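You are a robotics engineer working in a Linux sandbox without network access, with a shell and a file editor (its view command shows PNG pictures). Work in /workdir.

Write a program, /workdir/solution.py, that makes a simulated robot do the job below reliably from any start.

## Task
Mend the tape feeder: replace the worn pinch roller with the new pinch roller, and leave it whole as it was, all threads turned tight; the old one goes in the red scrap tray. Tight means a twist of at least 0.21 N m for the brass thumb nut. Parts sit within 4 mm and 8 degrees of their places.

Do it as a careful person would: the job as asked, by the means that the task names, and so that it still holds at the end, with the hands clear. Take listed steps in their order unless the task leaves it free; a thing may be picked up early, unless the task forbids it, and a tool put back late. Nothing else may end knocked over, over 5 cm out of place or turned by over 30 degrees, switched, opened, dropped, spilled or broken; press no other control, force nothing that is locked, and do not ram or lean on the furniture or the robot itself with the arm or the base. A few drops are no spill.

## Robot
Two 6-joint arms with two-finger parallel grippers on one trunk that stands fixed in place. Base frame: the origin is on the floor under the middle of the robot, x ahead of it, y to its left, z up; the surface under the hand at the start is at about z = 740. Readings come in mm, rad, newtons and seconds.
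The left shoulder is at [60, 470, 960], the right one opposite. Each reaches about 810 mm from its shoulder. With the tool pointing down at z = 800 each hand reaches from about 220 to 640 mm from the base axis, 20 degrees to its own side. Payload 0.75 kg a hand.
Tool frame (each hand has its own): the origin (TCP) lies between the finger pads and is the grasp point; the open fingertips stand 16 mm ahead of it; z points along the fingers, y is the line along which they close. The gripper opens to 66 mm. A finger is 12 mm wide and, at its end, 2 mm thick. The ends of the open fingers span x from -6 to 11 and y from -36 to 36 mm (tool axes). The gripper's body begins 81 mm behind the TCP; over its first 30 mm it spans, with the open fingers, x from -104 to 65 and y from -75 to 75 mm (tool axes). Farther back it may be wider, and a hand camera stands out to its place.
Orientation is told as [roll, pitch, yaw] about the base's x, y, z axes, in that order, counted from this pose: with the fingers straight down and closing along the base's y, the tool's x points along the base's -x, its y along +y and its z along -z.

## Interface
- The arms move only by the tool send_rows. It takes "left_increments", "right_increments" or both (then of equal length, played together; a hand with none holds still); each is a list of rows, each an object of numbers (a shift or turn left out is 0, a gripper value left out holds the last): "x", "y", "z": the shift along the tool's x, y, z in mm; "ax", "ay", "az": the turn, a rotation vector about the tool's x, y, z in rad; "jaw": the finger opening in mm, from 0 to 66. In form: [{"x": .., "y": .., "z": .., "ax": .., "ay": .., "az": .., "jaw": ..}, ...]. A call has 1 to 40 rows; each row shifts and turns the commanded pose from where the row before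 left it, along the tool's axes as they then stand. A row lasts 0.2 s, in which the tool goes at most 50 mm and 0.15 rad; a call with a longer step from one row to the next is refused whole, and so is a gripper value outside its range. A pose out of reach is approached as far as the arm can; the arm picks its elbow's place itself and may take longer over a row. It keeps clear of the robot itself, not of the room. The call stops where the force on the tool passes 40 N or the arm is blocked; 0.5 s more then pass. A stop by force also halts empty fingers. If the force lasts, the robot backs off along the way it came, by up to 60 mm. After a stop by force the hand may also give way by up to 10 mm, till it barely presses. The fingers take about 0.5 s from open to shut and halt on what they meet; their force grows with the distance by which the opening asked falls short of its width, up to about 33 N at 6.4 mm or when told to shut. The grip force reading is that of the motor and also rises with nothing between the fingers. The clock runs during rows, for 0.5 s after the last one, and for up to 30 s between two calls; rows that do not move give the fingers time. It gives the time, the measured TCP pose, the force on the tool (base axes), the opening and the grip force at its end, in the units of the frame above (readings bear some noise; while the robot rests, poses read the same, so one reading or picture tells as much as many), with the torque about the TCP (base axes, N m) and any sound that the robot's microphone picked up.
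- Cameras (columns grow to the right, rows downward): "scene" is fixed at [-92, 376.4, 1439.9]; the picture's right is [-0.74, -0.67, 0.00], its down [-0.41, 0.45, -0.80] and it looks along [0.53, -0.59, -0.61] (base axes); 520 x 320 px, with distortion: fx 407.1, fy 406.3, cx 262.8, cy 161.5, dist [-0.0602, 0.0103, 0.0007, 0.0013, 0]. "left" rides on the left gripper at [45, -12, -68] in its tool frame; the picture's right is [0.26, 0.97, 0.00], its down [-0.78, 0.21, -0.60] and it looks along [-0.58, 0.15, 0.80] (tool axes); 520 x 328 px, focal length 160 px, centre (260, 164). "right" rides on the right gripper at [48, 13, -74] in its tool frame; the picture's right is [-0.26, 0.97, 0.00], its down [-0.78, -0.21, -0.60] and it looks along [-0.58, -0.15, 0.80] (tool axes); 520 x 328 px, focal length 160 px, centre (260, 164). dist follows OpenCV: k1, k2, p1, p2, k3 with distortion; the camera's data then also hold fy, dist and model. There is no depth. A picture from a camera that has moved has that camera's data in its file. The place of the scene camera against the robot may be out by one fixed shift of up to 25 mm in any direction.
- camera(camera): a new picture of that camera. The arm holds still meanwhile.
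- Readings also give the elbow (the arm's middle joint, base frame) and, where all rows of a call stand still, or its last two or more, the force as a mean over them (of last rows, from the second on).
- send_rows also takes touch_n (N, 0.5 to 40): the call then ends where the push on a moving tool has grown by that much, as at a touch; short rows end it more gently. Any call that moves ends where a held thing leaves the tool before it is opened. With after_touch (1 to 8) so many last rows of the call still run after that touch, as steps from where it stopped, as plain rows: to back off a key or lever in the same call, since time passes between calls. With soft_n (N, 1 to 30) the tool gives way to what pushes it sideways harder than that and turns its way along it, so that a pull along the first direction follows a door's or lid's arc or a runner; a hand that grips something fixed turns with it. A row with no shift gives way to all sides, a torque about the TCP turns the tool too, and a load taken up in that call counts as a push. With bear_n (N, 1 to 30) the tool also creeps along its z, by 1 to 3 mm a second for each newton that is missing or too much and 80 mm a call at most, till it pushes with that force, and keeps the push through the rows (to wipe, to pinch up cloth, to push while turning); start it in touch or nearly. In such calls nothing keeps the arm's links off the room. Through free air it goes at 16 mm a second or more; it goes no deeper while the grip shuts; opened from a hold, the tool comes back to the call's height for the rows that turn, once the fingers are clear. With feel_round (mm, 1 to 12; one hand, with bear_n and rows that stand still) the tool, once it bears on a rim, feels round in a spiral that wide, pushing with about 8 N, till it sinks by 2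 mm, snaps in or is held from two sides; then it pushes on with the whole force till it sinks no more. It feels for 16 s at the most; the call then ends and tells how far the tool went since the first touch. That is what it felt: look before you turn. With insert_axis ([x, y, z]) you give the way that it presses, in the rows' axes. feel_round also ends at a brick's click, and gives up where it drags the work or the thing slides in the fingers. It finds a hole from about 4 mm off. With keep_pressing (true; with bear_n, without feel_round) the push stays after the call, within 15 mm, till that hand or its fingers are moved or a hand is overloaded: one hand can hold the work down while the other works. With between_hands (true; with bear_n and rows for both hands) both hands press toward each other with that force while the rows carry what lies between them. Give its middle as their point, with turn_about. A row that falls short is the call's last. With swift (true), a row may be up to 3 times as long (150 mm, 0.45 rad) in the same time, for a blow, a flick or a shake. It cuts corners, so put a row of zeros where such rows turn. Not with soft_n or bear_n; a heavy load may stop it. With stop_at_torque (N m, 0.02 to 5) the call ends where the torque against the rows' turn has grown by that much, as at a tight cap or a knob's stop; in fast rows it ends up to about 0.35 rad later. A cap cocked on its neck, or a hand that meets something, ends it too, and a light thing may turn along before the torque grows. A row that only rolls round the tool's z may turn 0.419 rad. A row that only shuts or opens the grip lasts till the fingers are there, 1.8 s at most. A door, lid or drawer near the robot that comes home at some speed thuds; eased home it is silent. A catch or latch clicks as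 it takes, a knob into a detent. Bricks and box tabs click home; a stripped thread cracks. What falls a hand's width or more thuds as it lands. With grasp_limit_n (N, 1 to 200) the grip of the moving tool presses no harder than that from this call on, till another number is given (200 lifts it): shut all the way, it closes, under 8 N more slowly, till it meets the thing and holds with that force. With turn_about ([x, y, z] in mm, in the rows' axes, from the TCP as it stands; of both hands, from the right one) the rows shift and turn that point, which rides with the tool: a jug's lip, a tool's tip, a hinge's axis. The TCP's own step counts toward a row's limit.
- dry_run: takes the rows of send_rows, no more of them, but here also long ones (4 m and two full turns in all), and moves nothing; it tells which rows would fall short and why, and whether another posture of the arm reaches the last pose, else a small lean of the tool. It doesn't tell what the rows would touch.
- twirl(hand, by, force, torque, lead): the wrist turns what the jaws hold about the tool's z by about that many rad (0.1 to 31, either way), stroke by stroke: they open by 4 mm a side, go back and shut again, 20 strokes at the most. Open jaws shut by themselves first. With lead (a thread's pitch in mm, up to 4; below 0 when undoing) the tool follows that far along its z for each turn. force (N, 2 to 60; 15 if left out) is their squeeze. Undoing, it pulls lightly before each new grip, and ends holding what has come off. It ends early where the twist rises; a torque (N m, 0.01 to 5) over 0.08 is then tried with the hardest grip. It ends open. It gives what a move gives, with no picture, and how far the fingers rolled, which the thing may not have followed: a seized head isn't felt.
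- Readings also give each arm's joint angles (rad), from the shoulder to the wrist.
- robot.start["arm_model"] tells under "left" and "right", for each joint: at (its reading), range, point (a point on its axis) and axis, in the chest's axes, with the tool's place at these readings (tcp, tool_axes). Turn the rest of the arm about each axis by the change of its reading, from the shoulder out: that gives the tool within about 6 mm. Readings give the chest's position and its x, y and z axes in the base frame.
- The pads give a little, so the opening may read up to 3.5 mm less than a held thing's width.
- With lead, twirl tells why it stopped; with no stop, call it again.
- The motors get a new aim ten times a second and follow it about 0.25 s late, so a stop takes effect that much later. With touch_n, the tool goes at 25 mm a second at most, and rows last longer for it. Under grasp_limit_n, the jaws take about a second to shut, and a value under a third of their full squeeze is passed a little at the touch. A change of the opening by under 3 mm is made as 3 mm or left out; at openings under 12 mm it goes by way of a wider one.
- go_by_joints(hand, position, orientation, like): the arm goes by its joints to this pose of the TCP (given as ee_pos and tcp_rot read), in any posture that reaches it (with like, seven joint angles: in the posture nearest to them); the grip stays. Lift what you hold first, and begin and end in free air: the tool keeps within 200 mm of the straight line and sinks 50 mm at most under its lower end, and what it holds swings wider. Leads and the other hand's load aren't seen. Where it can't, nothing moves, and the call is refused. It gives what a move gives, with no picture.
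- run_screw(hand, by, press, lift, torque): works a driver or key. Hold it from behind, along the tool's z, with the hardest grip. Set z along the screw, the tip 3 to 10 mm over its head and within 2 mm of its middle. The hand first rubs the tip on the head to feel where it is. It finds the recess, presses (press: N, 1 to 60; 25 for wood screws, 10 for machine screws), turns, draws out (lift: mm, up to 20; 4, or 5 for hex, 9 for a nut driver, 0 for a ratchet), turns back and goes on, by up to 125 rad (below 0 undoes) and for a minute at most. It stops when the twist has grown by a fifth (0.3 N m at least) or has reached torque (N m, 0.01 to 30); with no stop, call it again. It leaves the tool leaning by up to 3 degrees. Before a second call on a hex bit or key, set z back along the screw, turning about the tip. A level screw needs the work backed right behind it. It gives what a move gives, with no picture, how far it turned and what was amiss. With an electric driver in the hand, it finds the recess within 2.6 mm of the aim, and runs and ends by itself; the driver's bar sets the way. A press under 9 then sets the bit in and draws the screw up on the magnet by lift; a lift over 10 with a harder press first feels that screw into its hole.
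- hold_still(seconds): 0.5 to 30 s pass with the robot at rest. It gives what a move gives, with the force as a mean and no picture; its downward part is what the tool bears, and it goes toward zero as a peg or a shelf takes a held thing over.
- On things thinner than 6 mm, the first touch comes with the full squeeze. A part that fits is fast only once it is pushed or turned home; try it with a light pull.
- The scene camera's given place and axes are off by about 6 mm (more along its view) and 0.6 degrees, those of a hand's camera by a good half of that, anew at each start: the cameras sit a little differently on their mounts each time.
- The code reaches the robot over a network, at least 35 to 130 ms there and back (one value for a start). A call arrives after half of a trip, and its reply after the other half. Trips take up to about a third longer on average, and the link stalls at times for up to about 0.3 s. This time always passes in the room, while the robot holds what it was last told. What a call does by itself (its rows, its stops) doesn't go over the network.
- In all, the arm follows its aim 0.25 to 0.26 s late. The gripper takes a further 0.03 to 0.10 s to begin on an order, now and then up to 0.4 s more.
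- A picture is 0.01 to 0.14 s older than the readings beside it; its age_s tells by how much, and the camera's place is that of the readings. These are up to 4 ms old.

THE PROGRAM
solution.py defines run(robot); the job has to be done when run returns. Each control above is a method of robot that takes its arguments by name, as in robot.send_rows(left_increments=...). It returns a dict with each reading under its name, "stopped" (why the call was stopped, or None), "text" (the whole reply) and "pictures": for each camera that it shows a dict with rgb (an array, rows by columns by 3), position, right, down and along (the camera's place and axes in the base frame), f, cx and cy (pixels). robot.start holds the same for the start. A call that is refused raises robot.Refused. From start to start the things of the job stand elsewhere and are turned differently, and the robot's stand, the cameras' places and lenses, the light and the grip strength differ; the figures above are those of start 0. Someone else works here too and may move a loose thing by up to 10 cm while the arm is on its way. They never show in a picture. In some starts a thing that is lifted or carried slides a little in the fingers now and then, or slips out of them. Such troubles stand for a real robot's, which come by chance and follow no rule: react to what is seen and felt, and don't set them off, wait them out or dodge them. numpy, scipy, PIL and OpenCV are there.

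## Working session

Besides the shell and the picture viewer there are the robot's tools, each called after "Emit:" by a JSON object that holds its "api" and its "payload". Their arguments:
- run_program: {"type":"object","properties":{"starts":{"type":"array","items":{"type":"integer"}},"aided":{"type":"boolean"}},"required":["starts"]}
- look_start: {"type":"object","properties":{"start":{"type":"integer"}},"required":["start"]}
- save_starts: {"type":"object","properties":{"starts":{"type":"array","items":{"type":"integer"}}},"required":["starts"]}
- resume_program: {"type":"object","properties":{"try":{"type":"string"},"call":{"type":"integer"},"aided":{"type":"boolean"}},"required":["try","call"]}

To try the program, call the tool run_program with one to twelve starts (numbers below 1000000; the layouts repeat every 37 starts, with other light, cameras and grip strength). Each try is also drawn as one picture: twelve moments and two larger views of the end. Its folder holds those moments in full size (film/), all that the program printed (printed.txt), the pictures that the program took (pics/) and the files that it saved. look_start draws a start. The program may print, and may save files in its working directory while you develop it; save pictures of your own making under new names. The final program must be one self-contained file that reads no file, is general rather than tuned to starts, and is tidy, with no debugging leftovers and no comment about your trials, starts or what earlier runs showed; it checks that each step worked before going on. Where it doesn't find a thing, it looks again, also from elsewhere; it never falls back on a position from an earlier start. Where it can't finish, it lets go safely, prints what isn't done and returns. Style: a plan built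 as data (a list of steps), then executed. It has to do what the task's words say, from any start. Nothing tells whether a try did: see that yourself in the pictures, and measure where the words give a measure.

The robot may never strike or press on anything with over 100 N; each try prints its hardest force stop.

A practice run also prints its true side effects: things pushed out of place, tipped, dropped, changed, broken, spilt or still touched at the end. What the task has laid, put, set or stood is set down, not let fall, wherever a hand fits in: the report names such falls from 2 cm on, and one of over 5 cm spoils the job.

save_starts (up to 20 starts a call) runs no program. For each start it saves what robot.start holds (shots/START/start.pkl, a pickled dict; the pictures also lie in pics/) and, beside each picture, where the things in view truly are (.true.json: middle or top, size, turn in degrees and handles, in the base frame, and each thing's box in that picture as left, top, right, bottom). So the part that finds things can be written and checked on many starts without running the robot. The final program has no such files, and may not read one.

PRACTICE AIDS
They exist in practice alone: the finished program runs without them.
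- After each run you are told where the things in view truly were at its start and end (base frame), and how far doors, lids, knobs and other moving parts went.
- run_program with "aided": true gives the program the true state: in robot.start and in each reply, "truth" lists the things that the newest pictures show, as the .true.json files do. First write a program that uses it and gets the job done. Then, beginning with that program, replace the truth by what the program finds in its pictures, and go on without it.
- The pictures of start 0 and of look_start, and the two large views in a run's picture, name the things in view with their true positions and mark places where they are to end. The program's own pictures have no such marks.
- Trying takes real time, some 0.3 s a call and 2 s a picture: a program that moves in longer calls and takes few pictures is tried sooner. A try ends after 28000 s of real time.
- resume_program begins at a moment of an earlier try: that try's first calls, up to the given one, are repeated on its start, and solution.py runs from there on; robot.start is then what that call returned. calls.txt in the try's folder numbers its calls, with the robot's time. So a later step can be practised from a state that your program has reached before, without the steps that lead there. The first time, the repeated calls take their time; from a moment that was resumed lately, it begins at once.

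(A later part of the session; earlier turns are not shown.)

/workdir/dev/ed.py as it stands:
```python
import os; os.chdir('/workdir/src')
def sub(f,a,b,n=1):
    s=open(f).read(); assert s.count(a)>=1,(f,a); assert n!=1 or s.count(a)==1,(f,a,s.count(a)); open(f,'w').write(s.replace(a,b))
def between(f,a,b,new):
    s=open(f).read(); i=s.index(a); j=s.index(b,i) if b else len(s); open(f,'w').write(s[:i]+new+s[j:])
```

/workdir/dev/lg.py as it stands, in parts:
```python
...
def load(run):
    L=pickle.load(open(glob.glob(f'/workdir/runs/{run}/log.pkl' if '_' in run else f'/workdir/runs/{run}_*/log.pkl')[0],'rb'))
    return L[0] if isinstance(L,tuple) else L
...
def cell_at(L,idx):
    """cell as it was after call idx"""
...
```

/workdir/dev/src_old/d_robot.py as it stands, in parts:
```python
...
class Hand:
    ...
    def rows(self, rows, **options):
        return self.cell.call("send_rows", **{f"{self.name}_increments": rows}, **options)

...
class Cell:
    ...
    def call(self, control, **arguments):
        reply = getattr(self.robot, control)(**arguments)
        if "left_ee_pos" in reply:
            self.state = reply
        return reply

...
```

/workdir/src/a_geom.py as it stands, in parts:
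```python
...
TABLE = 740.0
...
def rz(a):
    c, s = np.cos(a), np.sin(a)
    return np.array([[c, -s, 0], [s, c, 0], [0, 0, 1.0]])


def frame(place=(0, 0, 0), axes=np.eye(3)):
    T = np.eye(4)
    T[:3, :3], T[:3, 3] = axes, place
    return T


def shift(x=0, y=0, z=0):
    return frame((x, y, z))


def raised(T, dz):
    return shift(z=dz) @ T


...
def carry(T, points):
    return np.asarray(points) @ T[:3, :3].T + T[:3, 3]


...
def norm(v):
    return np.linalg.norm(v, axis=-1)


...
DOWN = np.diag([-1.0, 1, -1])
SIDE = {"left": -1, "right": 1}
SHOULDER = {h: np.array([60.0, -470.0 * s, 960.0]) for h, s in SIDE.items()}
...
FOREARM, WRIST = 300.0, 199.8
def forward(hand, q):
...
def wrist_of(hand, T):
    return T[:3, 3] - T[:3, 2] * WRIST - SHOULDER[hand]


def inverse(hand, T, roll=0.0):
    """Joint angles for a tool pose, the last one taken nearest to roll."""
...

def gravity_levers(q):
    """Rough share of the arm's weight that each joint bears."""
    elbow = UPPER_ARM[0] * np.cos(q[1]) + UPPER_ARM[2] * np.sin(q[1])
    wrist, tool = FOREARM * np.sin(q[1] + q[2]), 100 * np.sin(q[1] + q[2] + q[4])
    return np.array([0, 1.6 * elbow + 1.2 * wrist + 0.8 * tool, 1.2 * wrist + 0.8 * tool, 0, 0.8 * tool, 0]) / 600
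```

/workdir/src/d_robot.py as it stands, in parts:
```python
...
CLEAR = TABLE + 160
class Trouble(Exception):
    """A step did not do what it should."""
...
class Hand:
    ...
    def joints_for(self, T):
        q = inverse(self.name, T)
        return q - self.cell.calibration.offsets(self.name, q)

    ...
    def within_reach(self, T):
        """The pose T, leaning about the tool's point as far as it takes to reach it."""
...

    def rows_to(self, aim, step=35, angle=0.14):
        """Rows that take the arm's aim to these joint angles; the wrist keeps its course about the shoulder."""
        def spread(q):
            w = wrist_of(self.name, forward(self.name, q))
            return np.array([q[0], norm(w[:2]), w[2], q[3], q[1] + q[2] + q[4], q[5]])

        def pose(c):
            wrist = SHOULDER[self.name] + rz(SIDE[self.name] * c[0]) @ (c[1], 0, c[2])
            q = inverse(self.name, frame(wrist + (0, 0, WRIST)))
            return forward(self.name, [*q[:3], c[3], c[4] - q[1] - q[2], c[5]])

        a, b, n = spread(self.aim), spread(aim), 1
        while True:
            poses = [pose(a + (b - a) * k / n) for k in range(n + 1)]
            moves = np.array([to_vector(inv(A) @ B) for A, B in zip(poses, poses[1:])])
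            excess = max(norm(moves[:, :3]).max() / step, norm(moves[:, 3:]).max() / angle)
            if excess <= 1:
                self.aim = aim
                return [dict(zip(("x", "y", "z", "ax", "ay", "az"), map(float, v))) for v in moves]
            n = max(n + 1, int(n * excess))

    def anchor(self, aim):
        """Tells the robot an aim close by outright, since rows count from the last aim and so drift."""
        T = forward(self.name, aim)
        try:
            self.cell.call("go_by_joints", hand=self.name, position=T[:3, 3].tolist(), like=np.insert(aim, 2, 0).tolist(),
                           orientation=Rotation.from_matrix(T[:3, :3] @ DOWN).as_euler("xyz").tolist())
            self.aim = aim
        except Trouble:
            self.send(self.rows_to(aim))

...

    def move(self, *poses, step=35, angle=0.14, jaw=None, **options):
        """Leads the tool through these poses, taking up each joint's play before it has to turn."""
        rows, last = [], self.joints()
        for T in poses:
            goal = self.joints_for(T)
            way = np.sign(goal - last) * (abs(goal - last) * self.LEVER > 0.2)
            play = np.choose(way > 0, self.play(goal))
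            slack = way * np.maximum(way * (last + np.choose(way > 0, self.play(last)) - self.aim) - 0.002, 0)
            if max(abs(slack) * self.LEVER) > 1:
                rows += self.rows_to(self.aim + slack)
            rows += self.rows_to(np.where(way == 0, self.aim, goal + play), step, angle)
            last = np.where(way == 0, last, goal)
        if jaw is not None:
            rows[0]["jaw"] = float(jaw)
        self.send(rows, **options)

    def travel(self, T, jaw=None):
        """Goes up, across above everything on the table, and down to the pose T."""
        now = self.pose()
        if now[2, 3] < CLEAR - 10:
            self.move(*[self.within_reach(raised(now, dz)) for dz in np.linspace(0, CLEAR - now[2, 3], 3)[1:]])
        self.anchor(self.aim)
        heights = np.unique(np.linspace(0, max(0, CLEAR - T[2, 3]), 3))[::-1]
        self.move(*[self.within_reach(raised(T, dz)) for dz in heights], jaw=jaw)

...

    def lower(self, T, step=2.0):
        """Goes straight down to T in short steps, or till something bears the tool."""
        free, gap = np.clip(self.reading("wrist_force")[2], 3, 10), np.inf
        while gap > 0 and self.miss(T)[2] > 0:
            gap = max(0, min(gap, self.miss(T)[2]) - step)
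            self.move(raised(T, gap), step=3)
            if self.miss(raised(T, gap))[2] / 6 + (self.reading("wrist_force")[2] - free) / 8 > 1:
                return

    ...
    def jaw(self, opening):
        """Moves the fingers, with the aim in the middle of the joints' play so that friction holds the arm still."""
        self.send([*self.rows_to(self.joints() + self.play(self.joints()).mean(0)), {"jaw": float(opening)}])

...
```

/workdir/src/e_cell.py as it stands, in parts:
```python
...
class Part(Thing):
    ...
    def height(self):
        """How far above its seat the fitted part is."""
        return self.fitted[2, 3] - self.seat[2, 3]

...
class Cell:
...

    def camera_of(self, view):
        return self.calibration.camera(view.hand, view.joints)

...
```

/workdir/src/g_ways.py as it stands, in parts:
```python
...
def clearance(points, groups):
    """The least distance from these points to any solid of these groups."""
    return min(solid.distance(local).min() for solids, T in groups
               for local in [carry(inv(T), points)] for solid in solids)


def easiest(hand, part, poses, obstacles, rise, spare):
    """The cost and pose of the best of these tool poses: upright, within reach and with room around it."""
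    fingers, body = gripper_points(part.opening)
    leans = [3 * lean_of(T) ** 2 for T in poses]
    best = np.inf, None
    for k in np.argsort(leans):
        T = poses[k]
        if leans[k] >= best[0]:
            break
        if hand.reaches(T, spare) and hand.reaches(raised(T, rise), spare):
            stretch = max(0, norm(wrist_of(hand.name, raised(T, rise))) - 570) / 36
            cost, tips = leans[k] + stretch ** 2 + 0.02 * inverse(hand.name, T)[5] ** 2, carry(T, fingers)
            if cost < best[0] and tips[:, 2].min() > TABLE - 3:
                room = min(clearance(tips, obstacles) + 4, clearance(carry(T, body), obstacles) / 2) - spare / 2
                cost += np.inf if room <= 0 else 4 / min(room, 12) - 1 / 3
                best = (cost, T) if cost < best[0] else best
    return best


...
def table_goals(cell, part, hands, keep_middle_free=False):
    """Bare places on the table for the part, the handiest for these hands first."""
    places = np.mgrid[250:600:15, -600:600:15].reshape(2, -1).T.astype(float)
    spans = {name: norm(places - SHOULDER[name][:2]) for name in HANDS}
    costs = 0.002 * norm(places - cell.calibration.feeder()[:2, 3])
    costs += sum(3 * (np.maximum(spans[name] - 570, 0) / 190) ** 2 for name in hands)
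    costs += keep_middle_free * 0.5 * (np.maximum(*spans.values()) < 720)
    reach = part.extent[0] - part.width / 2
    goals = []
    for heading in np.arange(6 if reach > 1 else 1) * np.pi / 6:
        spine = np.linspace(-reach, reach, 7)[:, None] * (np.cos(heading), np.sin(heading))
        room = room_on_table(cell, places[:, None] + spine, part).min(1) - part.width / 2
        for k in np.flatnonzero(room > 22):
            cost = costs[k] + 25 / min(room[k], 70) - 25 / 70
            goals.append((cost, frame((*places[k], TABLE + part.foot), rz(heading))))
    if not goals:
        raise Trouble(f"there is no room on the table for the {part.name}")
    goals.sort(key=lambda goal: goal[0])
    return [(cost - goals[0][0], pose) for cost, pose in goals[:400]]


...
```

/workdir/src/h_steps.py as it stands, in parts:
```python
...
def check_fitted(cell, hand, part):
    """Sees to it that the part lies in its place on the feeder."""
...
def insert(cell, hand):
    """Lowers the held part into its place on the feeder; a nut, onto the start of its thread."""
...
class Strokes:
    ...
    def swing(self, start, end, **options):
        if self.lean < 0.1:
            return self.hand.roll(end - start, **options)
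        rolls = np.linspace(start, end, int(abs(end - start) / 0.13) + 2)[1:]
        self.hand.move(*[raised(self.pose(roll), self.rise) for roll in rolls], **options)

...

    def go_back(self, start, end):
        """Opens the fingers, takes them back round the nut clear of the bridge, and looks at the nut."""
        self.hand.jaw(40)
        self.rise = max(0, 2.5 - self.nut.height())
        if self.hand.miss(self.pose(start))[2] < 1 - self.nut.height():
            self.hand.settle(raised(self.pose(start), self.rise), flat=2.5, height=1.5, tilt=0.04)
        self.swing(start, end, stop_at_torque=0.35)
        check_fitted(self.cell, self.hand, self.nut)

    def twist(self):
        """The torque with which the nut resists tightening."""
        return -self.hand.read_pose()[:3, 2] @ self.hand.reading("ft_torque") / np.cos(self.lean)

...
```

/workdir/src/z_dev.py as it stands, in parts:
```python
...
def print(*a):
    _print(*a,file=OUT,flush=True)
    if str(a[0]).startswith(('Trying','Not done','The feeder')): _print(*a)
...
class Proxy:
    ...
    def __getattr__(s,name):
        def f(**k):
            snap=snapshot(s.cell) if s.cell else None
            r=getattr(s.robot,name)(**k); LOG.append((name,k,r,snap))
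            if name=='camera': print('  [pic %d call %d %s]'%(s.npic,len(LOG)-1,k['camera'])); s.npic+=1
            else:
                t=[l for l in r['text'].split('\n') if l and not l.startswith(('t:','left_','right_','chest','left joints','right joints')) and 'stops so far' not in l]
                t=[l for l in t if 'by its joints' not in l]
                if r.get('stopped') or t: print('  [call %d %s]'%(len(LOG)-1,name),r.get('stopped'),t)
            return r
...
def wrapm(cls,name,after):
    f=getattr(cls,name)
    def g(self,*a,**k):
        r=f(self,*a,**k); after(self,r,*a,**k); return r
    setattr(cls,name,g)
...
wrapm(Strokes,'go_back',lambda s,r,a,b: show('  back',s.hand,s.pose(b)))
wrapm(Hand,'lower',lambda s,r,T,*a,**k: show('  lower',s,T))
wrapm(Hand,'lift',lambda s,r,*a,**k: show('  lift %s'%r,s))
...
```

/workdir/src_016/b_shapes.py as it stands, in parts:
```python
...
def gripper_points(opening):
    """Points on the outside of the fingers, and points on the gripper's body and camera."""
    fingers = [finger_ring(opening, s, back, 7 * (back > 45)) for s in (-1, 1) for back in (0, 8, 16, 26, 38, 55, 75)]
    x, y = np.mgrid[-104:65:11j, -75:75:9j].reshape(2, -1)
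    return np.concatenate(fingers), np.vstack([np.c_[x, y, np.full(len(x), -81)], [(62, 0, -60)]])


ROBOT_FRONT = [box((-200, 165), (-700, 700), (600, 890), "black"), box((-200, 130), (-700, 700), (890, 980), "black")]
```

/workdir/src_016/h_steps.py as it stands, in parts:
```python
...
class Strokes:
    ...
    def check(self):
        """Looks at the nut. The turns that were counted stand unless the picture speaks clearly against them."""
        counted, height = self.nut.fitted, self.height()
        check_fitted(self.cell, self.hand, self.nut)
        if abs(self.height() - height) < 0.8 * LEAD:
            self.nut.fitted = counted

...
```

View /workdir/v/a.png

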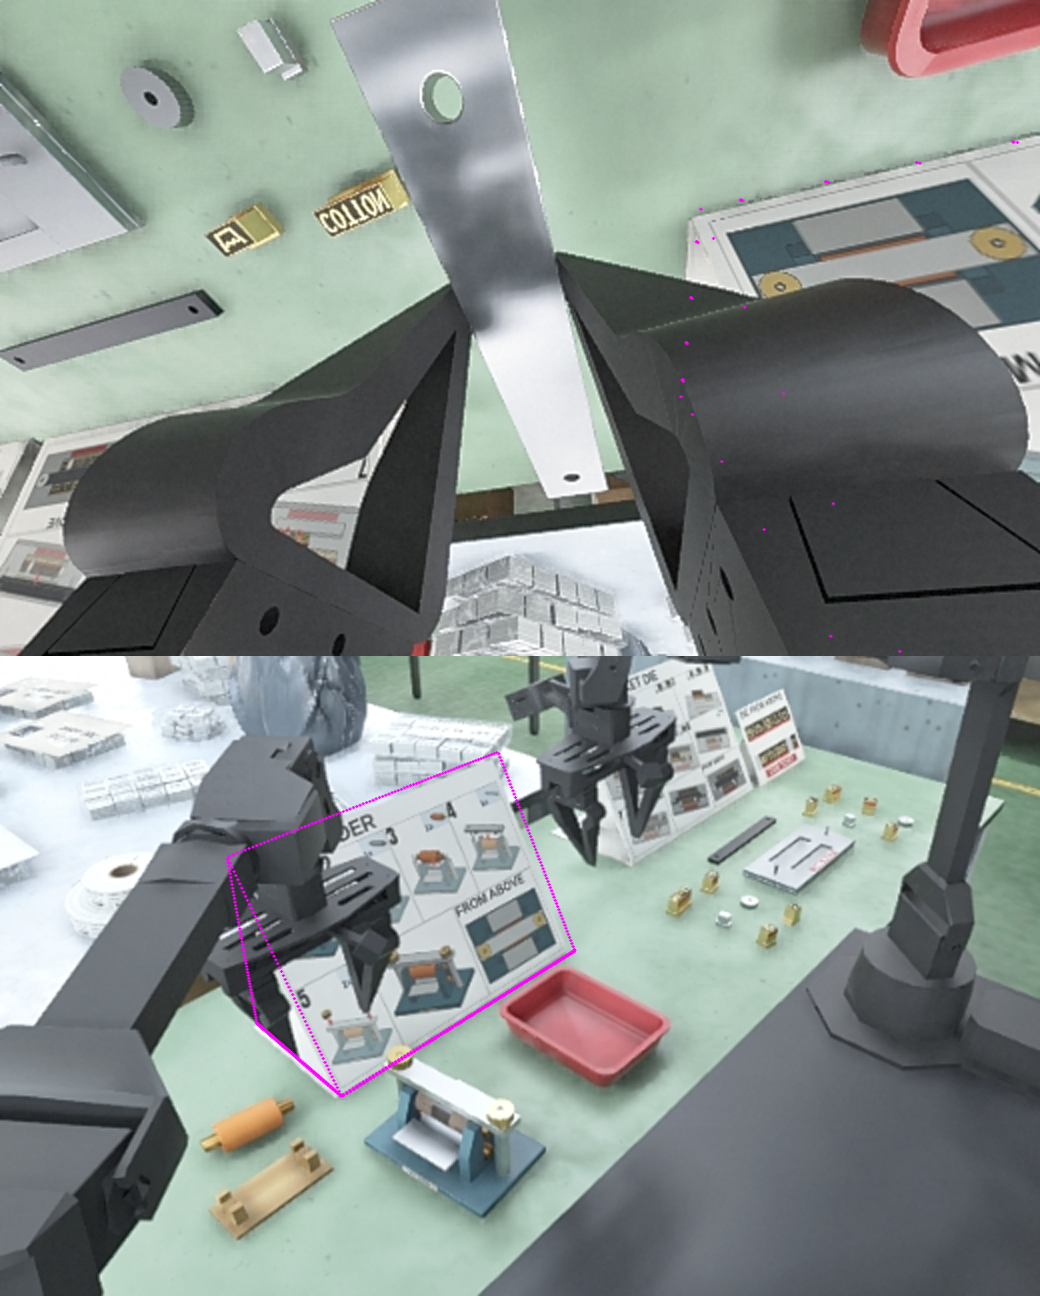

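```bash
cd /workdir/src; python3 - <<'E'
exec(open('/workdir/dev/ed.py').read())
f='d_robot.py'
sub('a_geom.py','''def gravity_levers(''','''def course(hand, start, end, count):
    """Tool poses on the way between two sets of joint angles; the wrist goes round the shoulder."""
    def spread(q):
        w = wrist_of(hand, forward(hand, q))
        return np.array([q[0], norm(w[:2]), w[2], q[3], q[1] + q[2] + q[4], q[5]])

    def pose(c):
        wrist = SHOULDER[hand] + rz(SIDE[hand] * c[0]) @ (c[1], 0, c[2])
        q = inverse(hand, frame(wrist + (0, 0, WRIST)))
        return forward(hand, [*q[:3], c[3], c[4] - q[1] - q[2], c[5]])

    return [pose(c) for c in np.linspace(spread(start), spread(end), count + 1)]


def gravity_levers(''')
between(f,"    def rows_to(","            moves = ",'''    def rows_to(self, aim, step=35, angle=0.14):
        """Rows that take the arm's aim to these joint angles."""
        n = 1
        while True:
            poses = course(self.name, self.aim, aim, n)
''')
between(f,"    def travel(","    def lower(",'''    def room_along(self, poses):
        """How near the gripper and its load come to anything tall on the way through these poses."""
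        points = np.vstack(gripper_points(66))
        if self.held:
            points = np.vstack([points, carry(self.held.grip, self.held.model.points[::8])])
        joints = [inverse(self.name, T) for T in poses]
        way = [T for a, b in zip(joints, joints[1:]) for T in course(self.name, a, b, 14)]
        return clearance(np.vstack([carry(T, points) for T in way]), self.cell.tall_obstacles())

    def way_across(self, T):
        """Poses that lead to T, drawn in toward the shoulder as far as it takes to pass what is tall."""
        def drawn_in(pose, radius):
            out = pose[:2, 3] - SHOULDER[self.name][:2]
            return self.within_reach(shift(*-out * max(0, 1 - radius / norm(out))) @ pose)

        now, best = self.pose(), (-np.inf, None)
        for radius in (None, 480, 420, 360, 300):
            way = [T] if radius is None else [drawn_in(now, radius), drawn_in(T, radius), T]
            room = self.room_along([now, *way])
            best = (room, way) if room > best[0] + 4 else best
            if best[0] > 35:
                break
        return best[1]

    def travel(self, T, jaw=None):
        """Goes up, across above the things on the table, and down to the pose T."""
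        now = self.pose()
        if now[2, 3] < CLEAR - 10:
            self.move(*[self.within_reach(raised(now, dz)) for dz in np.linspace(0, CLEAR - now[2, 3], 3)[1:]])
        self.anchor(self.aim)
        heights = np.unique(np.linspace(0, max(0, CLEAR - T[2, 3]), 3))[::-1]
        top, *down = [self.within_reach(raised(T, dz)) for dz in heights]
        self.move(*self.way_across(top), *down, jaw=jaw)

    def nudge(self, T):
        """A short move through free air. Joints that follow it show how much play they have."""
        goal, before = self.joints_for(T), self.joints()
        way, play = np.sign(goal - before) * (abs(goal - before) * self.LEVER > 0.2), self.play(goal)
        self.anchor(goal + np.where(way == 0, play.mean(0), np.choose(way > 0, play)))
        left = np.clip(goal - self.joints(), -0.005, 0.005)
        for j in np.flatnonzero(way * (self.joints() - before) > 0.0015):
            self.extra_play[int(way[j] > 0), j] += 0.3 * left[j]
        self.extra_play = np.clip(self.extra_play, -self.MOST_EXTRA, self.MOST_EXTRA)

    def settle(self, T, flat=0.8, height=1.2, tilt=0.015):
        """Brings the tool to the pose T near by. The demands ease with each try."""
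        miss = self.miss(T)
        if norm(miss[:3]) > 8 or norm(miss[3:]) > 0.08:
            self.move(self.within_reach(raised(T, 1.5)), step=15, angle=0.07)
        for ease in np.linspace(0.6, 3.4, 16).clip(1, 3):
            miss = self.miss(T) / ease
            if norm(miss[:2]) < flat and -height * min(1, 2 / ease) < miss[2] < height and norm(miss[3:]) < tilt:
                return
            self.nudge(T)
        raise Trouble(f"the {self.name} hand is held up")

''')
sub(f,"    LEVER = ","    MOST_EXTRA = np.array([1.5, 9, 4, 2.5, 3, 3]) / 1000\n    LEVER = ")
sub('e_cell.py','''    def camera_of(''','''    def tall_obstacles(self):
        leaflet = [] if self.leaflet.pose is None else [(self.leaflet.solids, self.leaflet.pose)]
        return [(ROBOT_FRONT, np.eye(4)), *leaflet]

    def camera_of(''')
sub('g_ways.py',"                cost += np.inf if room <= 0 else 4 / min(room, 12) - 1 / 3\n","                cost += np.inf if room <= 0 else 4 / min(room, 12) - 1 / 3\n                cost += 0.3 * max(0, TABLE + 2 - tips[:, 2].min())\n")
sub('g_ways.py',"-600:600:15]","-540:541:15]")
f='h_steps.py'
between(f,"    def go_back(","    def twist(",'''    def go_back(self, start, end):
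        """Opens the fingers, takes them back round the nut well above the bridge, and looks at the nut."""
        self.hand.jaw(42)
        self.rise = max(0, 5 - self.nut.height())
        self.hand.settle(raised(self.pose(start), self.rise + 1), flat=2.5, height=3, tilt=0.04)
        if self.lean < 0.1:
            self.hand.nudge(self.hand.pose() @ frame(axes=rz(end - start)))
        else:
            self.swing(start, end, stop_at_torque=0.35)
        check_fitted(self.cell, self.hand, self.nut)

''')
sub('z_dev.py',"wrapm(Hand,'lower'","wrapm(Hand,'way_across',lambda s,r,T: (len(r)>1 or s.room_along([s.pose(),*r])<35) and print('  DETOUR',len(r),'room %.0f direct %.0f'%(s.room_along([s.pose(),*r]),s.room_along([s.pose(),T]))))\nwrapm(Hand,'lower'")
E
./mk; cd ../dev; python3 - <<'E'
from lg import *
import time
L=load('019_start0'); c=cell_at(L,295); h=c.hands['right']; T=cell_at(L,296).hands['right'].pose(); t=time.time()
w=h.way_across(T); print(time.time()-t,len(w),h.room_along([h.pose(),T]),h.room_along([h.pose(),*w]),[x[:3,3].round() for x in w])
# all travels
for run in ('019_start0','019_start10'):
  L=load(run); out=[]
  for i in range(2,len(L)-1):
    if L[i][0]=='go_by_joints' and L[i+1][0]=='send_rows':
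        n=L[i][1]['hand']
        if n+'_increments' not in L[i+1][1]: continue
        c=cell_at(L,i); h=c.hands[n]; T=cell_at(L,i+1).hands[n].pose()
        if h.pose()[2,3]<885 or norm(T[:3,3]-h.pose()[:3,3])<30: continue
        T=h.within_reach(raised(T,max(0,CLEAR-T[2,3]))); w=h.way_across(T); a,b=h.room_along([h.pose(),T]),h.room_along([h.pose(),*w])
        if a<40: out.append((i,round(a),round(b),len(w)))
  print(out)
E
```

```text
0.06455588340759277 3 -2.5088816600974013 26.84471776188019 [array([ 258., -169.,  898.]), array([ 417., -518.,  895.]), array([ 470., -525.,  895.])]
[(295, -1, 27, 3), (407, 0, 27, 3)]
[]
```

```bash
cd /workdir/src; python3 - <<'E'
exec(open('/workdir/dev/ed.py').read())
f='d_robot.py'
between(f,"    def anchor(self, aim):","    def move(",'''    def check(self, reply):
        if reply["stopped"] or "as far as the arm can" in reply["text"]:
            self.aim = self.joints()
            raise Trouble((reply["stopped"] or "an arm could not get there").split(": ")[-1].split(";")[0])

    def send(self, rows, **options):
        for k in range(0, len(rows), 40):
            self.check(self.cell.call("send_rows", **{f"{self.name}_increments": rows[k:k + 40]}, **options))

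    def anchor(self, aim):
        """Tells the robot its aim outright, since rows count from the last aim and so drift."""
        T = forward(self.name, aim)
        try:
            reply = self.cell.call("go_by_joints", hand=self.name, position=T[:3, 3].tolist(),
                                   orientation=Rotation.from_matrix(T[:3, :3] @ DOWN).as_euler("xyz").tolist(),
                                   like=np.insert(aim, 2, 0).tolist())
        except Trouble:
            return self.send(self.rows_to(aim))
        self.aim = aim
        self.check(reply)

''')
sub('z_dev.py',"            r=getattr(s.robot,name)(**k); LOG","            try: r=getattr(s.robot,name)(**k)\n            except s.robot.Refused as e: print('  REFUSED',name,str(e)[:150]); raise\n            LOG")
E
./mk; sed -n '/def check(self, reply)/,/def travel/p' d_robot.py | head -5
```

```text
    def check(self, reply):
        if reply["stopped"] or "as far as the arm can" in reply["text"]:
            self.aim = self.joints()
            raise Trouble((reply["stopped"] or "an arm could not get there").split(": ")[-1].split(";")[0])
```

Emit:
{"api": "run_program", "payload": {"starts": [12,13,14,15,16,17,18,19,20,21,22,23], "aided": true}}

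```text
start 12: the program ran to its end; ended at 794 s after 533 calls; force stops 0; side effects: none; picture: runs/020_start12/film.png
truly, at the start (base frame, mm): tape feeder frame middle [337.0, 81.0, 794.0], turned -152.0 degrees; drive roller middle [337.0, 81.0, 772.0], turned -152.0 degrees; new pinch roller middle [523.0, -21.0, 758.0], turned 129.0 degrees; pressure bridge middle [337.0, 81.0, 826.0], turned -152.0 degrees; brass thumb nut middle [398.0, 113.0, 843.0], turned -152.0 degrees; brass thumb nut middle [275.0, 48.0, 843.0], turned -152.0 degrees; worn pinch roller middle [337.0, 81.0, 806.0], turned -152.0 degrees; red scrap tray top [354.0, -144.0, 744.0], turned 8.0 degrees; red scrap tray middle [354.0, -144.0, 760.0], turned 8.0 degrees; roller rest middle [475.0, 250.0, 755.0], turned -90.0 degrees; leaflet middle [694.0, 102.0, 873.0], turned -91.0 degrees
truly, at the end (base frame, mm): tape feeder frame middle [337.0, 81.0, 794.0], turned -152.0 degrees; drive roller middle [336.0, 81.0, 772.0], turned -152.0 degrees; new pinch roller middle [523.0, -21.0, 758.0], turned 129.0 degrees; pressure bridge middle [486.0, 386.0, 751.0], turned -180.0 degrees; brass thumb nut middle [364.0, 328.0, 746.0], turned -159.0 degrees; brass thumb nut middle [303.0, 238.0, 746.0], turned -171.0 degrees; worn pinch roller middle [335.0, 80.0, 806.0], turned -153.0 degrees; red scrap tray top [354.0, -144.0, 744.0], turned 8.0 degrees; square sign block middle [305.0, -520.0, 755.0], turned -104.0 degrees; aluminium spacer middle [380.0, -520.0, 751.0], turned -85.0 degrees; size letter block middle [305.0, -600.0, 755.0], turned -10.0 degrees; cotton word block middle [460.0, -515.0, 755.0], turned -84.0 degrees; thumb nut middle [380.0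, -600.0, 745.0], turned 0.0 degrees; wash tub block middle [455.0, -600.0, 755.0], turned -82.0 degrees; roller rest middle [475.0, 250.0, 755.0], turned -90.0 degrees; red scrap tray middle [354.0, -144.0, 760.0], turned 8.0 degrees
Trying to put the worn roller in the scrap tray: the worn pinch roller does not come free.
Trying to put the worn roller in the scrap tray: the worn pinch roller does not come free.
Trying to put the worn roller in the scrap tray: the worn pinch roller does not come free.
Trying to put the worn roller in the scrap tray: the worn pinch roller does not come free.
Trying to put the worn roller in the scrap tray: the worn pinch roller does not come free.
Trying to put the worn roller in the scrap tray: the worn pinch roller does not come free.
Not done: from put the worn roller in the scrap tray

start 13: the program ran to its end; ended at 1555 s after 1033 calls; force stops 0; side effects: none; picture: runs/020_start13/film.png
truly, at the start (base frame, mm): tape feeder frame middle [472.0, 104.0, 794.0], turned -87.0 degrees; drive roller middle [472.0, 104.0, 772.0], turned -87.0 degrees; new pinch roller middle [300.0, 108.0, 758.0], turned -55.0 degrees; pressure bridge middle [472.0, 104.0, 826.0], turned -87.0 degrees; brass thumb nut middle [469.0, 174.0, 843.0], turned -87.0 degrees; brass thumb nut middle [475.0, 34.0, 843.0], turned -87.0 degrees; worn pinch roller middle [472.0, 104.0, 806.0], turned -87.0 degrees; red scrap tray top [515.0, -120.0, 744.0], turned -90.0 degrees; red scrap tray middle [515.0, -120.0, 760.0], turned -90.0 degrees; square sign block middle [355.0, -370.0, 755.0], turned -104.0 degrees; aluminium spacer middle [430.0, -370.0, 751.0], turned -85.0 degrees; cotton word block middle [510.0, -365.0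, 755.0], turned -84.0 degrees; roller rest middle [525.0, 400.0, 755.0], turned -90.0 degrees; size letter block middle [355.0, -450.0, 755.0], turned -10.0 degrees
truly, at the end (base frame, mm): tape feeder frame middle [473.0, 102.0, 794.0], turned -86.0 degrees; drive roller middle [473.0, 102.0, 772.0], turned -86.0 degrees; new pinch roller middle [473.0, 103.0, 806.0], turned -85.0 degrees; pressure bridge middle [474.0, 102.0, 826.0], turned -86.0 degrees; brass thumb nut middle [479.0, 32.0, 843.0], turned 110.0 degrees; brass thumb nut middle [468.0, 172.0, 843.0], turned -27.0 degrees; worn pinch roller middle [504.0, -108.0, 762.0], turned -90.0 degrees; red scrap tray top [516.0, -119.0, 744.0], turned -90.0 degrees; size letter block middle [355.0, -450.0, 755.0], turned -10.0 degrees; square sign block middle [355.0, -370.0, 755.0], turned -104.0 degrees; aluminium spacer middle [430.0, -370.0, 751.0], turned -85.0 degrees; thumb nut middle [430.0, -450.0, 745.0], turned 0.0 degrees; wash tub block middle [505.0, -450.0, 755.0], turned -82.0 degrees; cotton word block middle [510.0, -365.0, 755.0], turned -84.0 degrees; roller rest middle [525.0, 400.0, 755.0], turned -90.0 degrees; type holder middle [435.0, -640.0, 757.0], turned -90.0 degrees
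Trying to take off the first thumb nut: the held thing left the tool.
Trying to screw the first thumb nut tight: the held thing left the tool.
The feeder is mended.

start 14: the program ran to its end; ended at 1133 s after 929 calls; force stops 0; side effects: none; picture: runs/020_start14/film.png
truly, at the start (base frame, mm): tape feeder frame middle [395.0, -91.0, 794.0], turned -110.0 degrees; drive roller middle [395.0, -91.0, 772.0], turned -110.0 degrees; new pinch roller middle [563.0, 210.0, 758.0], turned 179.0 degrees; pressure bridge middle [395.0, -91.0, 826.0], turned -110.0 degrees; brass thumb nut middle [420.0, -25.0, 843.0], turned -110.0 degrees; brass thumb nut middle [371.0, -156.0, 843.0], turned -110.0 degrees; worn pinch roller middle [395.0, -91.0, 806.0], turned -110.0 degrees; red scrap tray top [411.0, -279.0, 744.0], turned 178.0 degrees; roller rest middle [565.0, 95.0, 755.0], turned -93.0 degrees; red scrap tray middle [411.0, -279.0, 760.0], turned 178.0 degrees; leaflet middle [682.0, -204.0, 873.0], turned -87.0 degrees
truly, at the end (base frame, mm): tape feeder frame middle [395.0, -91.0, 794.0], turned -111.0 degrees; new pinch roller middle [396.0, -91.0, 806.0], turned 69.0 degrees; pressure bridge middle [396.0, -91.0, 826.0], turned -111.0 degrees; brass thumb nut middle [371.0, -156.0, 843.0], turned 109.0 degrees; worn pinch roller middle [412.0, -291.0, 762.0], turned 177.0 degrees; red scrap tray top [415.0, -277.0, 744.0], turned 178.0 degrees; red scrap tray middle [415.0, -277.0, 760.0], turned 178.0 degrees; square sign block middle [355.0, -670.0, 755.0], turned -104.0 degrees; aluminium spacer middle [430.0, -670.0, 751.0], turned -85.0 degrees; cotton word block middle [510.0, -665.0, 755.0], turned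 -84.0 degrees
Trying to put the worn roller in the scrap tray: the worn pinch roller does not come free.
The feeder is mended.

start 15: the program ran to its end; ended at 985 s after 747 calls; force stops 0; side effects: none; picture: runs/020_start15/film.png
truly, at the start (base frame, mm): tape feeder frame middle [362.0, -9.0, 794.0], turned -96.0 degrees; drive roller middle [362.0, -9.0, 772.0], turned -96.0 degrees; new pinch roller middle [363.0, 124.0, 758.0], turned -177.0 degrees; pressure bridge middle [362.0, -9.0, 826.0], turned -96.0 degrees; brass thumb nut middle [369.0, 60.0, 843.0], turned -96.0 degrees; brass thumb nut middle [354.0, -79.0, 843.0], turned -96.0 degrees; worn pinch roller middle [362.0, -9.0, 806.0], turned -96.0 degrees; red scrap tray top [465.0, -320.0, 744.0], turned -90.0 degrees; roller rest middle [363.0, 254.0, 755.0], turned -88.0 degrees; red scrap tray middle [465.0, -320.0, 760.0], turned -90.0 degrees; leaflet middle [680.0, 1.0, 873.0], turned -82.0 degrees
truly, at the end (base frame, mm): tape feeder frame middle [362.0, -9.0, 794.0], turned -96.0 degrees; drive roller middle [362.0, -9.0, 772.0], turned -96.0 degrees; new pinch roller middle [361.0, -10.0, 806.0], turned 84.0 degrees; pressure bridge middle [362.0, -9.0, 826.0], turned -96.0 degrees; brass thumb nut middle [368.0, 60.0, 843.0], turned -35.0 degrees; brass thumb nut middle [355.0, -79.0, 843.0], turned -104.0 degrees; worn pinch roller middle [465.0, -309.0, 762.0], turned -90.0 degrees; red scrap tray top [466.0, -319.0, 744.0], turned -90.0 degrees; square sign block middle [305.0, -570.0, 755.0], turned -104.0 degrees; aluminium spacer middle [380.0, -570.0, 751.0], turned -85.0 degrees; roller rest middle [363.0, 254.0, 755.0], turned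 -88.0 degrees; red scrap tray middle [466.0, -319.0, 760.0], turned -90.0 degrees; cotton word block middle [460.0, -565.0, 755.0], turned -84.0 degrees; size letter block middle [305.0, -650.0, 755.0], turned -10.0 degrees; thumb nut middle [380.0, -650.0, 745.0], turned 0.0 degrees; wash tub block middle [455.0, -650.0, 755.0], turned -82.0 degrees
Trying to screw the second thumb nut tight: the thumb nut is not where it was.
Trying to screw the second thumb nut tight: the held thing left the tool.
The feeder is mended.

start 16: the program ran to its end; ended at 876 s after 648 calls; force stops 0; side effects: none; picture: runs/020_start16/film.png
truly, at the start (base frame, mm): tape feeder frame middle [344.0, -7.0, 794.0], turned -86.0 degrees; drive roller middle [344.0, -7.0, 772.0], turned -86.0 degrees; new pinch roller middle [549.0, 226.0, 758.0], turned 81.0 degrees; pressure bridge middle [344.0, -7.0, 826.0], turned -86.0 degrees; brass thumb nut middle [339.0, 63.0, 843.0], turned -86.0 degrees; brass thumb nut middle [349.0, -77.0, 843.0], turned -86.0 degrees; worn pinch roller middle [344.0, -7.0, 806.0], turned -86.0 degrees; red scrap tray top [465.0, -270.0, 744.0], turned -90.0 degrees; roller rest middle [475.0, 250.0, 755.0], turned -90.0 degrees; red scrap tray middle [465.0, -270.0, 760.0], turned -90.0 degrees; leaflet middle [711.0, -71.0, 873.0], turned -94.0 degrees
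truly, at the end (base frame, mm): tape feeder frame middle [343.0, -7.0, 794.0], turned -85.0 degrees; drive roller middle [343.0, -6.0, 772.0], turned -85.0 degrees; new pinch roller middle [344.0, -6.0, 806.0], turned 95.0 degrees; pressure bridge middle [343.0, -6.0, 826.0], turned -85.0 degrees; brass thumb nut middle [338.0, 63.0, 843.0], turned -170.0 degrees; brass thumb nut middle [349.0, -76.0, 843.0], turned -102.0 degrees; worn pinch roller middle [456.0, -256.0, 762.0], turned -90.0 degrees; red scrap tray top [468.0, -268.0, 744.0], turned -90.0 degrees; square sign block middle [305.0, -520.0, 755.0], turned -104.0 degrees; aluminium spacer middle [380.0, -520.0, 751.0], turned -85.0 degrees; size letter block middle [305.0, -600.0, 755.0], turned -10.0 degrees; cotton word block middle [460.0, -515.0, 755.0], turned -84.0 degrees; thumb nut middle [380.0, -600.0, 745.0], turned 0.0 degrees; red scrap tray middle [468.0, -268.0, 760.0], turned -90.0 degrees; wash tub block middle [455.0, -600.0, 755.0], turned -82.0 degrees; roller rest middle [475.0, 250.0, 755.0], turned -90.0 degrees
The feeder is mended.

start 17: the program ran to its end; ended at 790 s after 535 calls; force stops 0; side effects: none; picture: runs/020_start17/film.png
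truly, at the start (base frame, mm): tape feeder frame middle [335.0, 118.0, 794.0], turned -76.0 degrees; drive roller middle [335.0, 118.0, 772.0], turned -76.0 degrees; new pinch roller middle [487.0, 81.0, 758.0], turned 11.0 degrees; pressure bridge middle [335.0, 118.0, 826.0], turned -76.0 degrees; brass thumb nut middle [318.0, 186.0, 843.0], turned -76.0 degrees; brass thumb nut middle [352.0, 51.0, 843.0], turned -76.0 degrees; worn pinch roller middle [335.0, 118.0, 806.0], turned -76.0 degrees; red scrap tray top [432.0, -106.0, 744.0], turned 147.0 degrees; red scrap tray middle [432.0, -106.0, 760.0], turned 147.0 degrees; roller rest middle [525.0, 300.0, 755.0], turned -90.0 degrees
truly, at the end (base frame, mm): tape feeder frame middle [335.0, 118.0, 794.0], turned -76.0 degrees; drive roller middle [335.0, 119.0, 772.0], turned -76.0 degrees; new pinch roller middle [487.0, 81.0, 758.0], turned 11.0 degrees; pressure bridge middle [275.0, -92.0, 751.0], turned -90.0 degrees; brass thumb nut middle [301.0, 300.0, 746.0], turned -33.0 degrees; brass thumb nut middle [286.0, 375.0, 746.0], turned -63.0 degrees; worn pinch roller middle [335.0, 116.0, 806.0], turned -76.0 degrees; red scrap tray top [432.0, -106.0, 744.0], turned 147.0 degrees; square sign block middle [355.0, -470.0, 755.0], turned -104.0 degrees; size letter block middle [355.0, -550.0, 755.0], turned -10.0 degrees; aluminium spacer middle [430.0, -470.0, 751.0], turned -85.0 degrees; thumb nut middle [430.0, -550.0, 745.0], turned 0.0 degrees; cotton word block middle [510.0, -465.0, 755.0], turned -84.0 degrees; wash tub block middle [505.0, -550.0, 755.0], turned -82.0 degrees; roller rest middle [525.0, 300.0, 755.0], turned -90.0 degrees
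Trying to put the worn roller in the scrap tray: the worn pinch roller does not come free.
Trying to put the worn roller in the scrap tray: the worn pinch roller does not come free.
Trying to put the worn roller in the scrap tray: the worn pinch roller does not come free.
Trying to put the worn roller in the scrap tray: the worn pinch roller does not come free.
Trying to put the worn roller in the scrap tray: the worn pinch roller does not come free.
Trying to put the worn roller in the scrap tray: the worn pinch roller does not come free.
Not done: from put the worn roller in the scrap tray

start 18: the program ran to its end; ended at 938 s after 665 calls; force stops 0; side effects: none; picture: runs/020_start18/film.png
truly, at the start (base frame, mm): tape feeder frame middle [358.0, -7.0, 794.0], turned -99.0 degrees; drive roller middle [358.0, -7.0, 772.0], turned -99.0 degrees; new pinch roller middle [511.0, -25.0, 758.0], turned 48.0 degrees; pressure bridge middle [358.0, -7.0, 826.0], turned -99.0 degrees; brass thumb nut middle [369.0, 63.0, 843.0], turned -99.0 degrees; brass thumb nut middle [346.0, -76.0, 843.0], turned -99.0 degrees; worn pinch roller middle [358.0, -7.0, 806.0], turned -99.0 degrees; red scrap tray top [465.0, -320.0, 744.0], turned -90.0 degrees; roller rest middle [475.0, 200.0, 755.0], turned -90.0 degrees; red scrap tray middle [465.0, -320.0, 760.0], turned -90.0 degrees; leaflet middle [700.0, -87.0, 873.0], turned -93.0 degrees
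truly, at the end (base frame, mm): tape feeder frame middle [358.0, -6.0, 794.0], turned -99.0 degrees; drive roller middle [358.0, -6.0, 772.0], turned -99.0 degrees; new pinch roller middle [358.0, -8.0, 806.0], turned 81.0 degrees; pressure bridge middle [358.0, -6.0, 826.0], turned -100.0 degrees; brass thumb nut middle [369.0, 63.0, 843.0], turned 149.0 degrees; brass thumb nut middle [346.0, -76.0, 843.0], turned -132.0 degrees; worn pinch roller middle [466.0, -320.0, 762.0], turned -91.0 degrees; red scrap tray top [466.0, -320.0, 744.0], turned -90.0 degrees; square sign block middle [305.0, -570.0, 755.0], turned -104.0 degrees; aluminium spacer middle [380.0, -570.0, 751.0], turned -85.0 degrees; red scrap tray middle [466.0, -320.0, 760.0], turned -90.0 degrees; cotton word block middle [460.0, -565.0, 755.0], turned -84.0 degrees; size letter block middle [305.0, -650.0, 755.0], turned -10.0 degrees; thumb nut middle [380.0, -650.0, 745.0], turned 0.0 degrees; wash tub block middle [455.0, -650.0, 755.0], turned -82.0 degrees; roller rest middle [475.0, 200.0, 755.0], turned -90.0 degrees
Trying to screw the first thumb nut tight: the thumb nut is not where it was.
The feeder is mended.

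start 19: the program ran to its end; ended at 333 s after 206 calls; force stops 0; side effects: none; picture: runs/020_start19/film.png
truly, at the start (base frame, mm): tape feeder frame middle [249.0, 233.0, 794.0], turned -79.0 degrees; drive roller middle [249.0, 233.0, 772.0], turned -79.0 degrees; new pinch roller middle [332.0, 377.0, 758.0], turned -55.0 degrees; pressure bridge middle [249.0, 233.0, 826.0], turned -79.0 degrees; brass thumb nut middle [235.0, 301.0, 843.0], turned -79.0 degrees; brass thumb nut middle [262.0, 164.0, 843.0], turned -79.0 degrees; worn pinch roller middle [249.0, 233.0, 806.0], turned -79.0 degrees; red scrap tray top [555.0, 103.0, 744.0], turned -45.0 degrees; leaflet middle [503.0, 491.0, 873.0], turned -45.0 degrees; roller rest middle [194.0, 477.0, 755.0], turned -45.0 degrees; red scrap tray middle [555.0, 103.0, 760.0], turned -45.0 degrees
truly, at the end (base frame, mm): tape feeder frame middle [249.0, 233.0, 794.0], turned -79.0 degrees; drive roller middle [249.0, 233.0, 772.0], turned -79.0 degrees; new pinch roller middle [332.0, 377.0, 758.0], turned -55.0 degrees; pressure bridge middle [249.0, 233.0, 826.0], turned -79.0 degrees; brass thumb nut middle [235.0, 301.0, 843.0], turned -79.0 degrees; brass thumb nut middle [262.0, 164.0, 843.0], turned -79.0 degrees; worn pinch roller middle [249.0, 233.0, 806.0], turned -79.0 degrees; red scrap tray top [555.0, 103.0, 744.0], turned -45.0 degrees; leaflet middle [503.0, 491.0, 873.0], turned -45.0 degrees; roller rest middle [194.0, 477.0, 755.0], turned -45.0 degrees
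Trying to look over the table: the tape feeder is nowhere to be seen.
Trying to look over the table: the tape feeder is nowhere to be seen.
Trying to look over the table: the tape feeder is nowhere to be seen.
Trying to look over the table: the tape feeder is nowhere to be seen.
Trying to look over the table: the tape feeder is nowhere to be seen.
Trying to look over the table: the tape feeder is nowhere to be seen.
Not done: from look over the table

start 20: the program ran to its end; ended at 1332 s after 959 calls; force stops 0; side effects: none; picture: runs/020_start20/film.png
truly, at the start (base frame, mm): tape feeder frame middle [447.0, -107.0, 794.0], turned -113.0 degrees; drive roller middle [447.0, -107.0, 772.0], turned -113.0 degrees; new pinch roller middle [371.0, 134.0, 758.0], turned 134.0 degrees; pressure bridge middle [447.0, -107.0, 826.0], turned -113.0 degrees; brass thumb nut middle [475.0, -42.0, 843.0], turned -113.0 degrees; brass thumb nut middle [419.0, -171.0, 843.0], turned -113.0 degrees; worn pinch roller middle [447.0, -107.0, 806.0], turned -113.0 degrees; red scrap tray top [515.0, -420.0, 744.0], turned -90.0 degrees; roller rest middle [525.0, 100.0, 755.0], turned -90.0 degrees; red scrap tray middle [515.0, -420.0, 760.0], turned -90.0 degrees; leaflet middle [741.0, -203.0, 873.0], turned -85.0 degrees
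truly, at the end (base frame, mm): tape feeder frame middle [448.0, -105.0, 794.0], turned -114.0 degrees; drive roller middle [448.0, -105.0, 772.0], turned -114.0 degrees; new pinch roller middle [449.0, -104.0, 806.0], turned 66.0 degrees; pressure bridge middle [449.0, -105.0, 826.0], turned 66.0 degrees; brass thumb nut middle [476.0, -41.0, 843.0], turned -31.0 degrees; brass thumb nut middle [420.0, -169.0, 843.0], turned -45.0 degrees; worn pinch roller middle [505.0, -428.0, 762.0], turned -90.0 degrees; red scrap tray top [515.0, -420.0, 744.0], turned -90.0 degrees; red scrap tray middle [515.0, -420.0, 760.0], turned -90.0 degrees; square sign block middle [355.0, -670.0, 755.0], turned -104.0 degrees; aluminium spacer middle [430.0, -670.0, 751.0], turned -85.0 degrees; cotton word block middle [510.0, -665.0, 755.0], turned -84.0 degrees
Trying to put the pressure bridge back: the pressure bridge does not sit in the fingers as it should.
Trying to put the pressure bridge back: the pressure bridge is not where it was.
The feeder is mended.

start 21: the program ran to its end; ended at 939 s after 697 calls; force stops 0; side effects: none; picture: runs/020_start21/film.png
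truly, at the start (base frame, mm): tape feeder frame middle [322.0, 45.0, 794.0], turned -52.0 degrees; drive roller middle [322.0, 45.0, 772.0], turned -52.0 degrees; new pinch roller middle [501.0, -12.0, 758.0], turned -102.0 degrees; pressure bridge middle [322.0, 45.0, 826.0], turned -52.0 degrees; brass thumb nut middle [279.0, 101.0, 843.0], turned -52.0 degrees; brass thumb nut middle [365.0, -10.0, 843.0], turned -52.0 degrees; worn pinch roller middle [322.0, 45.0, 806.0], turned -52.0 degrees; red scrap tray top [391.0, -181.0, 744.0], turned -17.0 degrees; red scrap tray middle [391.0, -181.0, 760.0], turned -17.0 degrees; roller rest middle [475.0, 150.0, 755.0], turned -90.0 degrees; leaflet middle [699.0, -84.0, 873.0], turned -91.0 degrees
truly, at the end (base frame, mm): tape feeder frame middle [322.0, 46.0, 794.0], turned -52.0 degrees; drive roller middle [322.0, 45.0, 772.0], turned -52.0 degrees; new pinch roller middle [322.0, 44.0, 806.0], turned -52.0 degrees; pressure bridge middle [322.0, 44.0, 826.0], turned -52.0 degrees; brass thumb nut middle [278.0, 100.0, 843.0], turned -103.0 degrees; brass thumb nut middle [365.0, -9.0, 843.0], turned -45.0 degrees; worn pinch roller middle [393.0, -178.0, 762.0], turned -17.0 degrees; red scrap tray top [393.0, -180.0, 744.0], turned -17.0 degrees; square sign block middle [305.0, -620.0, 755.0], turned -104.0 degrees; aluminium spacer middle [380.0, -620.0, 751.0], turned -85.0 degrees; cotton word block middle [460.0, -615.0, 755.0], turned -84.0 degrees; red scrap tray middle [393.0, -180.0, 760.0], turned -17.0 degrees; size letter block middle [305.0, -700.0, 755.0], turned -10.0 degrees; thumb nut middle [380.0, -700.0, 745.0], turned 0.0 degrees; wash tub block middle [455.0, -700.0, 755.0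], turned -82.0 degrees
Trying to put the pressure bridge back: the pressure bridge is not where it was.
The feeder is mended.

start 22: the program ran to its end; ended at 1001 s after 720 calls; force stops 0; side effects: none; picture: runs/020_start22/film.png
truly, at the start (base frame, mm): tape feeder frame middle [327.0, 61.0, 794.0], turned -99.0 degrees; drive roller middle [327.0, 61.0, 772.0], turned -99.0 degrees; new pinch roller middle [545.0, 59.0, 758.0], turned 57.0 degrees; pressure bridge middle [327.0, 61.0, 826.0], turned -99.0 degrees; brass thumb nut middle [338.0, 130.0, 843.0], turned -99.0 degrees; brass thumb nut middle [317.0, -8.0, 843.0], turned -99.0 degrees; worn pinch roller middle [327.0, 61.0, 806.0], turned -99.0 degrees; red scrap tray top [424.0, -181.0, 744.0], turned -147.0 degrees; red scrap tray middle [424.0, -181.0, 760.0], turned -147.0 degrees; roller rest middle [475.0, 200.0, 755.0], turned -90.0 degrees; leaflet middle [717.0, -51.0, 873.0], turned -89.0 degrees
truly, at the end (base frame, mm): tape feeder frame middle [327.0, 61.0, 794.0], turned -99.0 degrees; drive roller middle [327.0, 61.0, 772.0], turned -99.0 degrees; new pinch roller middle [328.0, 61.0, 806.0], turned -99.0 degrees; pressure bridge middle [328.0, 60.0, 826.0], turned -99.0 degrees; brass thumb nut middle [338.0, 130.0, 843.0], turned 134.0 degrees; brass thumb nut middle [316.0, -8.0, 843.0], turned -136.0 degrees; worn pinch roller middle [436.0, -172.0, 762.0], turned 33.0 degrees; red scrap tray top [424.0, -181.0, 744.0], turned -147.0 degrees; square sign block middle [305.0, -570.0, 755.0], turned -104.0 degrees; aluminium spacer middle [380.0, -570.0, 751.0], turned -85.0 degrees; cotton word block middle [460.0, -565.0, 755.0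], turned -84.0 degrees; size letter block middle [305.0, -650.0, 755.0], turned -10.0 degrees; thumb nut middle [380.0, -650.0, 745.0], turned 0.0 degrees; red scrap tray middle [424.0, -181.0, 760.0], turned -147.0 degrees; wash tub block middle [455.0, -650.0, 755.0], turned -82.0 degrees; roller rest middle [475.0, 200.0, 755.0], turned -90.0 degrees
Trying to put the worn roller in the scrap tray: the worn pinch roller does not come free.
The feeder is mended.

start 23: the program ran to its end; ended at 842 s after 470 calls; force stops 0; side effects: none; picture: runs/020_start23/film.png
truly, at the start (base frame, mm): tape feeder frame middle [341.0, -164.0, 794.0], turned -103.0 degrees; drive roller middle [341.0, -164.0, 772.0], turned -103.0 degrees; new pinch roller middle [552.0, 93.0, 758.0], turned 129.0 degrees; pressure bridge middle [341.0, -164.0, 826.0], turned -103.0 degrees; brass thumb nut middle [357.0, -96.0, 843.0], turned -103.0 degrees; brass thumb nut middle [326.0, -232.0, 843.0], turned -103.0 degrees; worn pinch roller middle [341.0, -164.0, 806.0], turned -103.0 degrees; red scrap tray top [465.0, -370.0, 744.0], turned -90.0 degrees; roller rest middle [475.0, 150.0, 755.0], turned -90.0 degrees; red scrap tray middle [465.0, -370.0, 760.0], turned -90.0 degrees; square sign block middle [305.0, -620.0, 755.0], turned -104.0 degrees
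truly, at the end (base frame, mm): tape feeder frame middle [341.0, -164.0, 794.0], turned -103.0 degrees; drive roller middle [341.0, -164.0, 772.0], turned -103.0 degrees; new pinch roller middle [552.0, 93.0, 758.0], turned 129.0 degrees; pressure bridge middle [341.0, -164.0, 826.0], turned -103.0 degrees; brass thumb nut middle [357.0, -145.0, 843.0], turned 2.0 degrees; brass thumb nut middle [474.0, -195.0, 746.0], turned -126.0 degrees; worn pinch roller middle [341.0, -164.0, 806.0], turned -103.0 degrees; red scrap tray top [465.0, -370.0, 744.0], turned -90.0 degrees; red scrap tray middle [465.0, -370.0, 760.0], turned -90.0 degrees; square sign block middle [305.0, -620.0, 755.0], turned -104.0 degrees; aluminium spacer middle [380.0, -620.0, 751.0], turned -85.0 degrees; cotton word block middle [460.0, -615.0, 755.0], turned -84.0 degrees; size letter block middle [305.0, -700.0, 755.0], turned -10.0 degrees; thumb nut middle [380.0, -700.0, 745.0], turned 0.0 degrees; wash tub block middle [455.0, -700.0, 755.0], turned -82.0 degrees
Trying to take off the second thumb nut: the held thing left the tool.
Trying to take off the second thumb nut: the thumb nut is nowhere to be seen.
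Trying to take off the second thumb nut: the thumb nut is not where it was.
Trying to take off the second thumb nut: the thumb nut is not where it was.
Trying to take off the second thumb nut: the thumb nut is not where it was.
Trying to take off the second thumb nut: an arm could not get there.
Not done: from take off the second thumb nut
```

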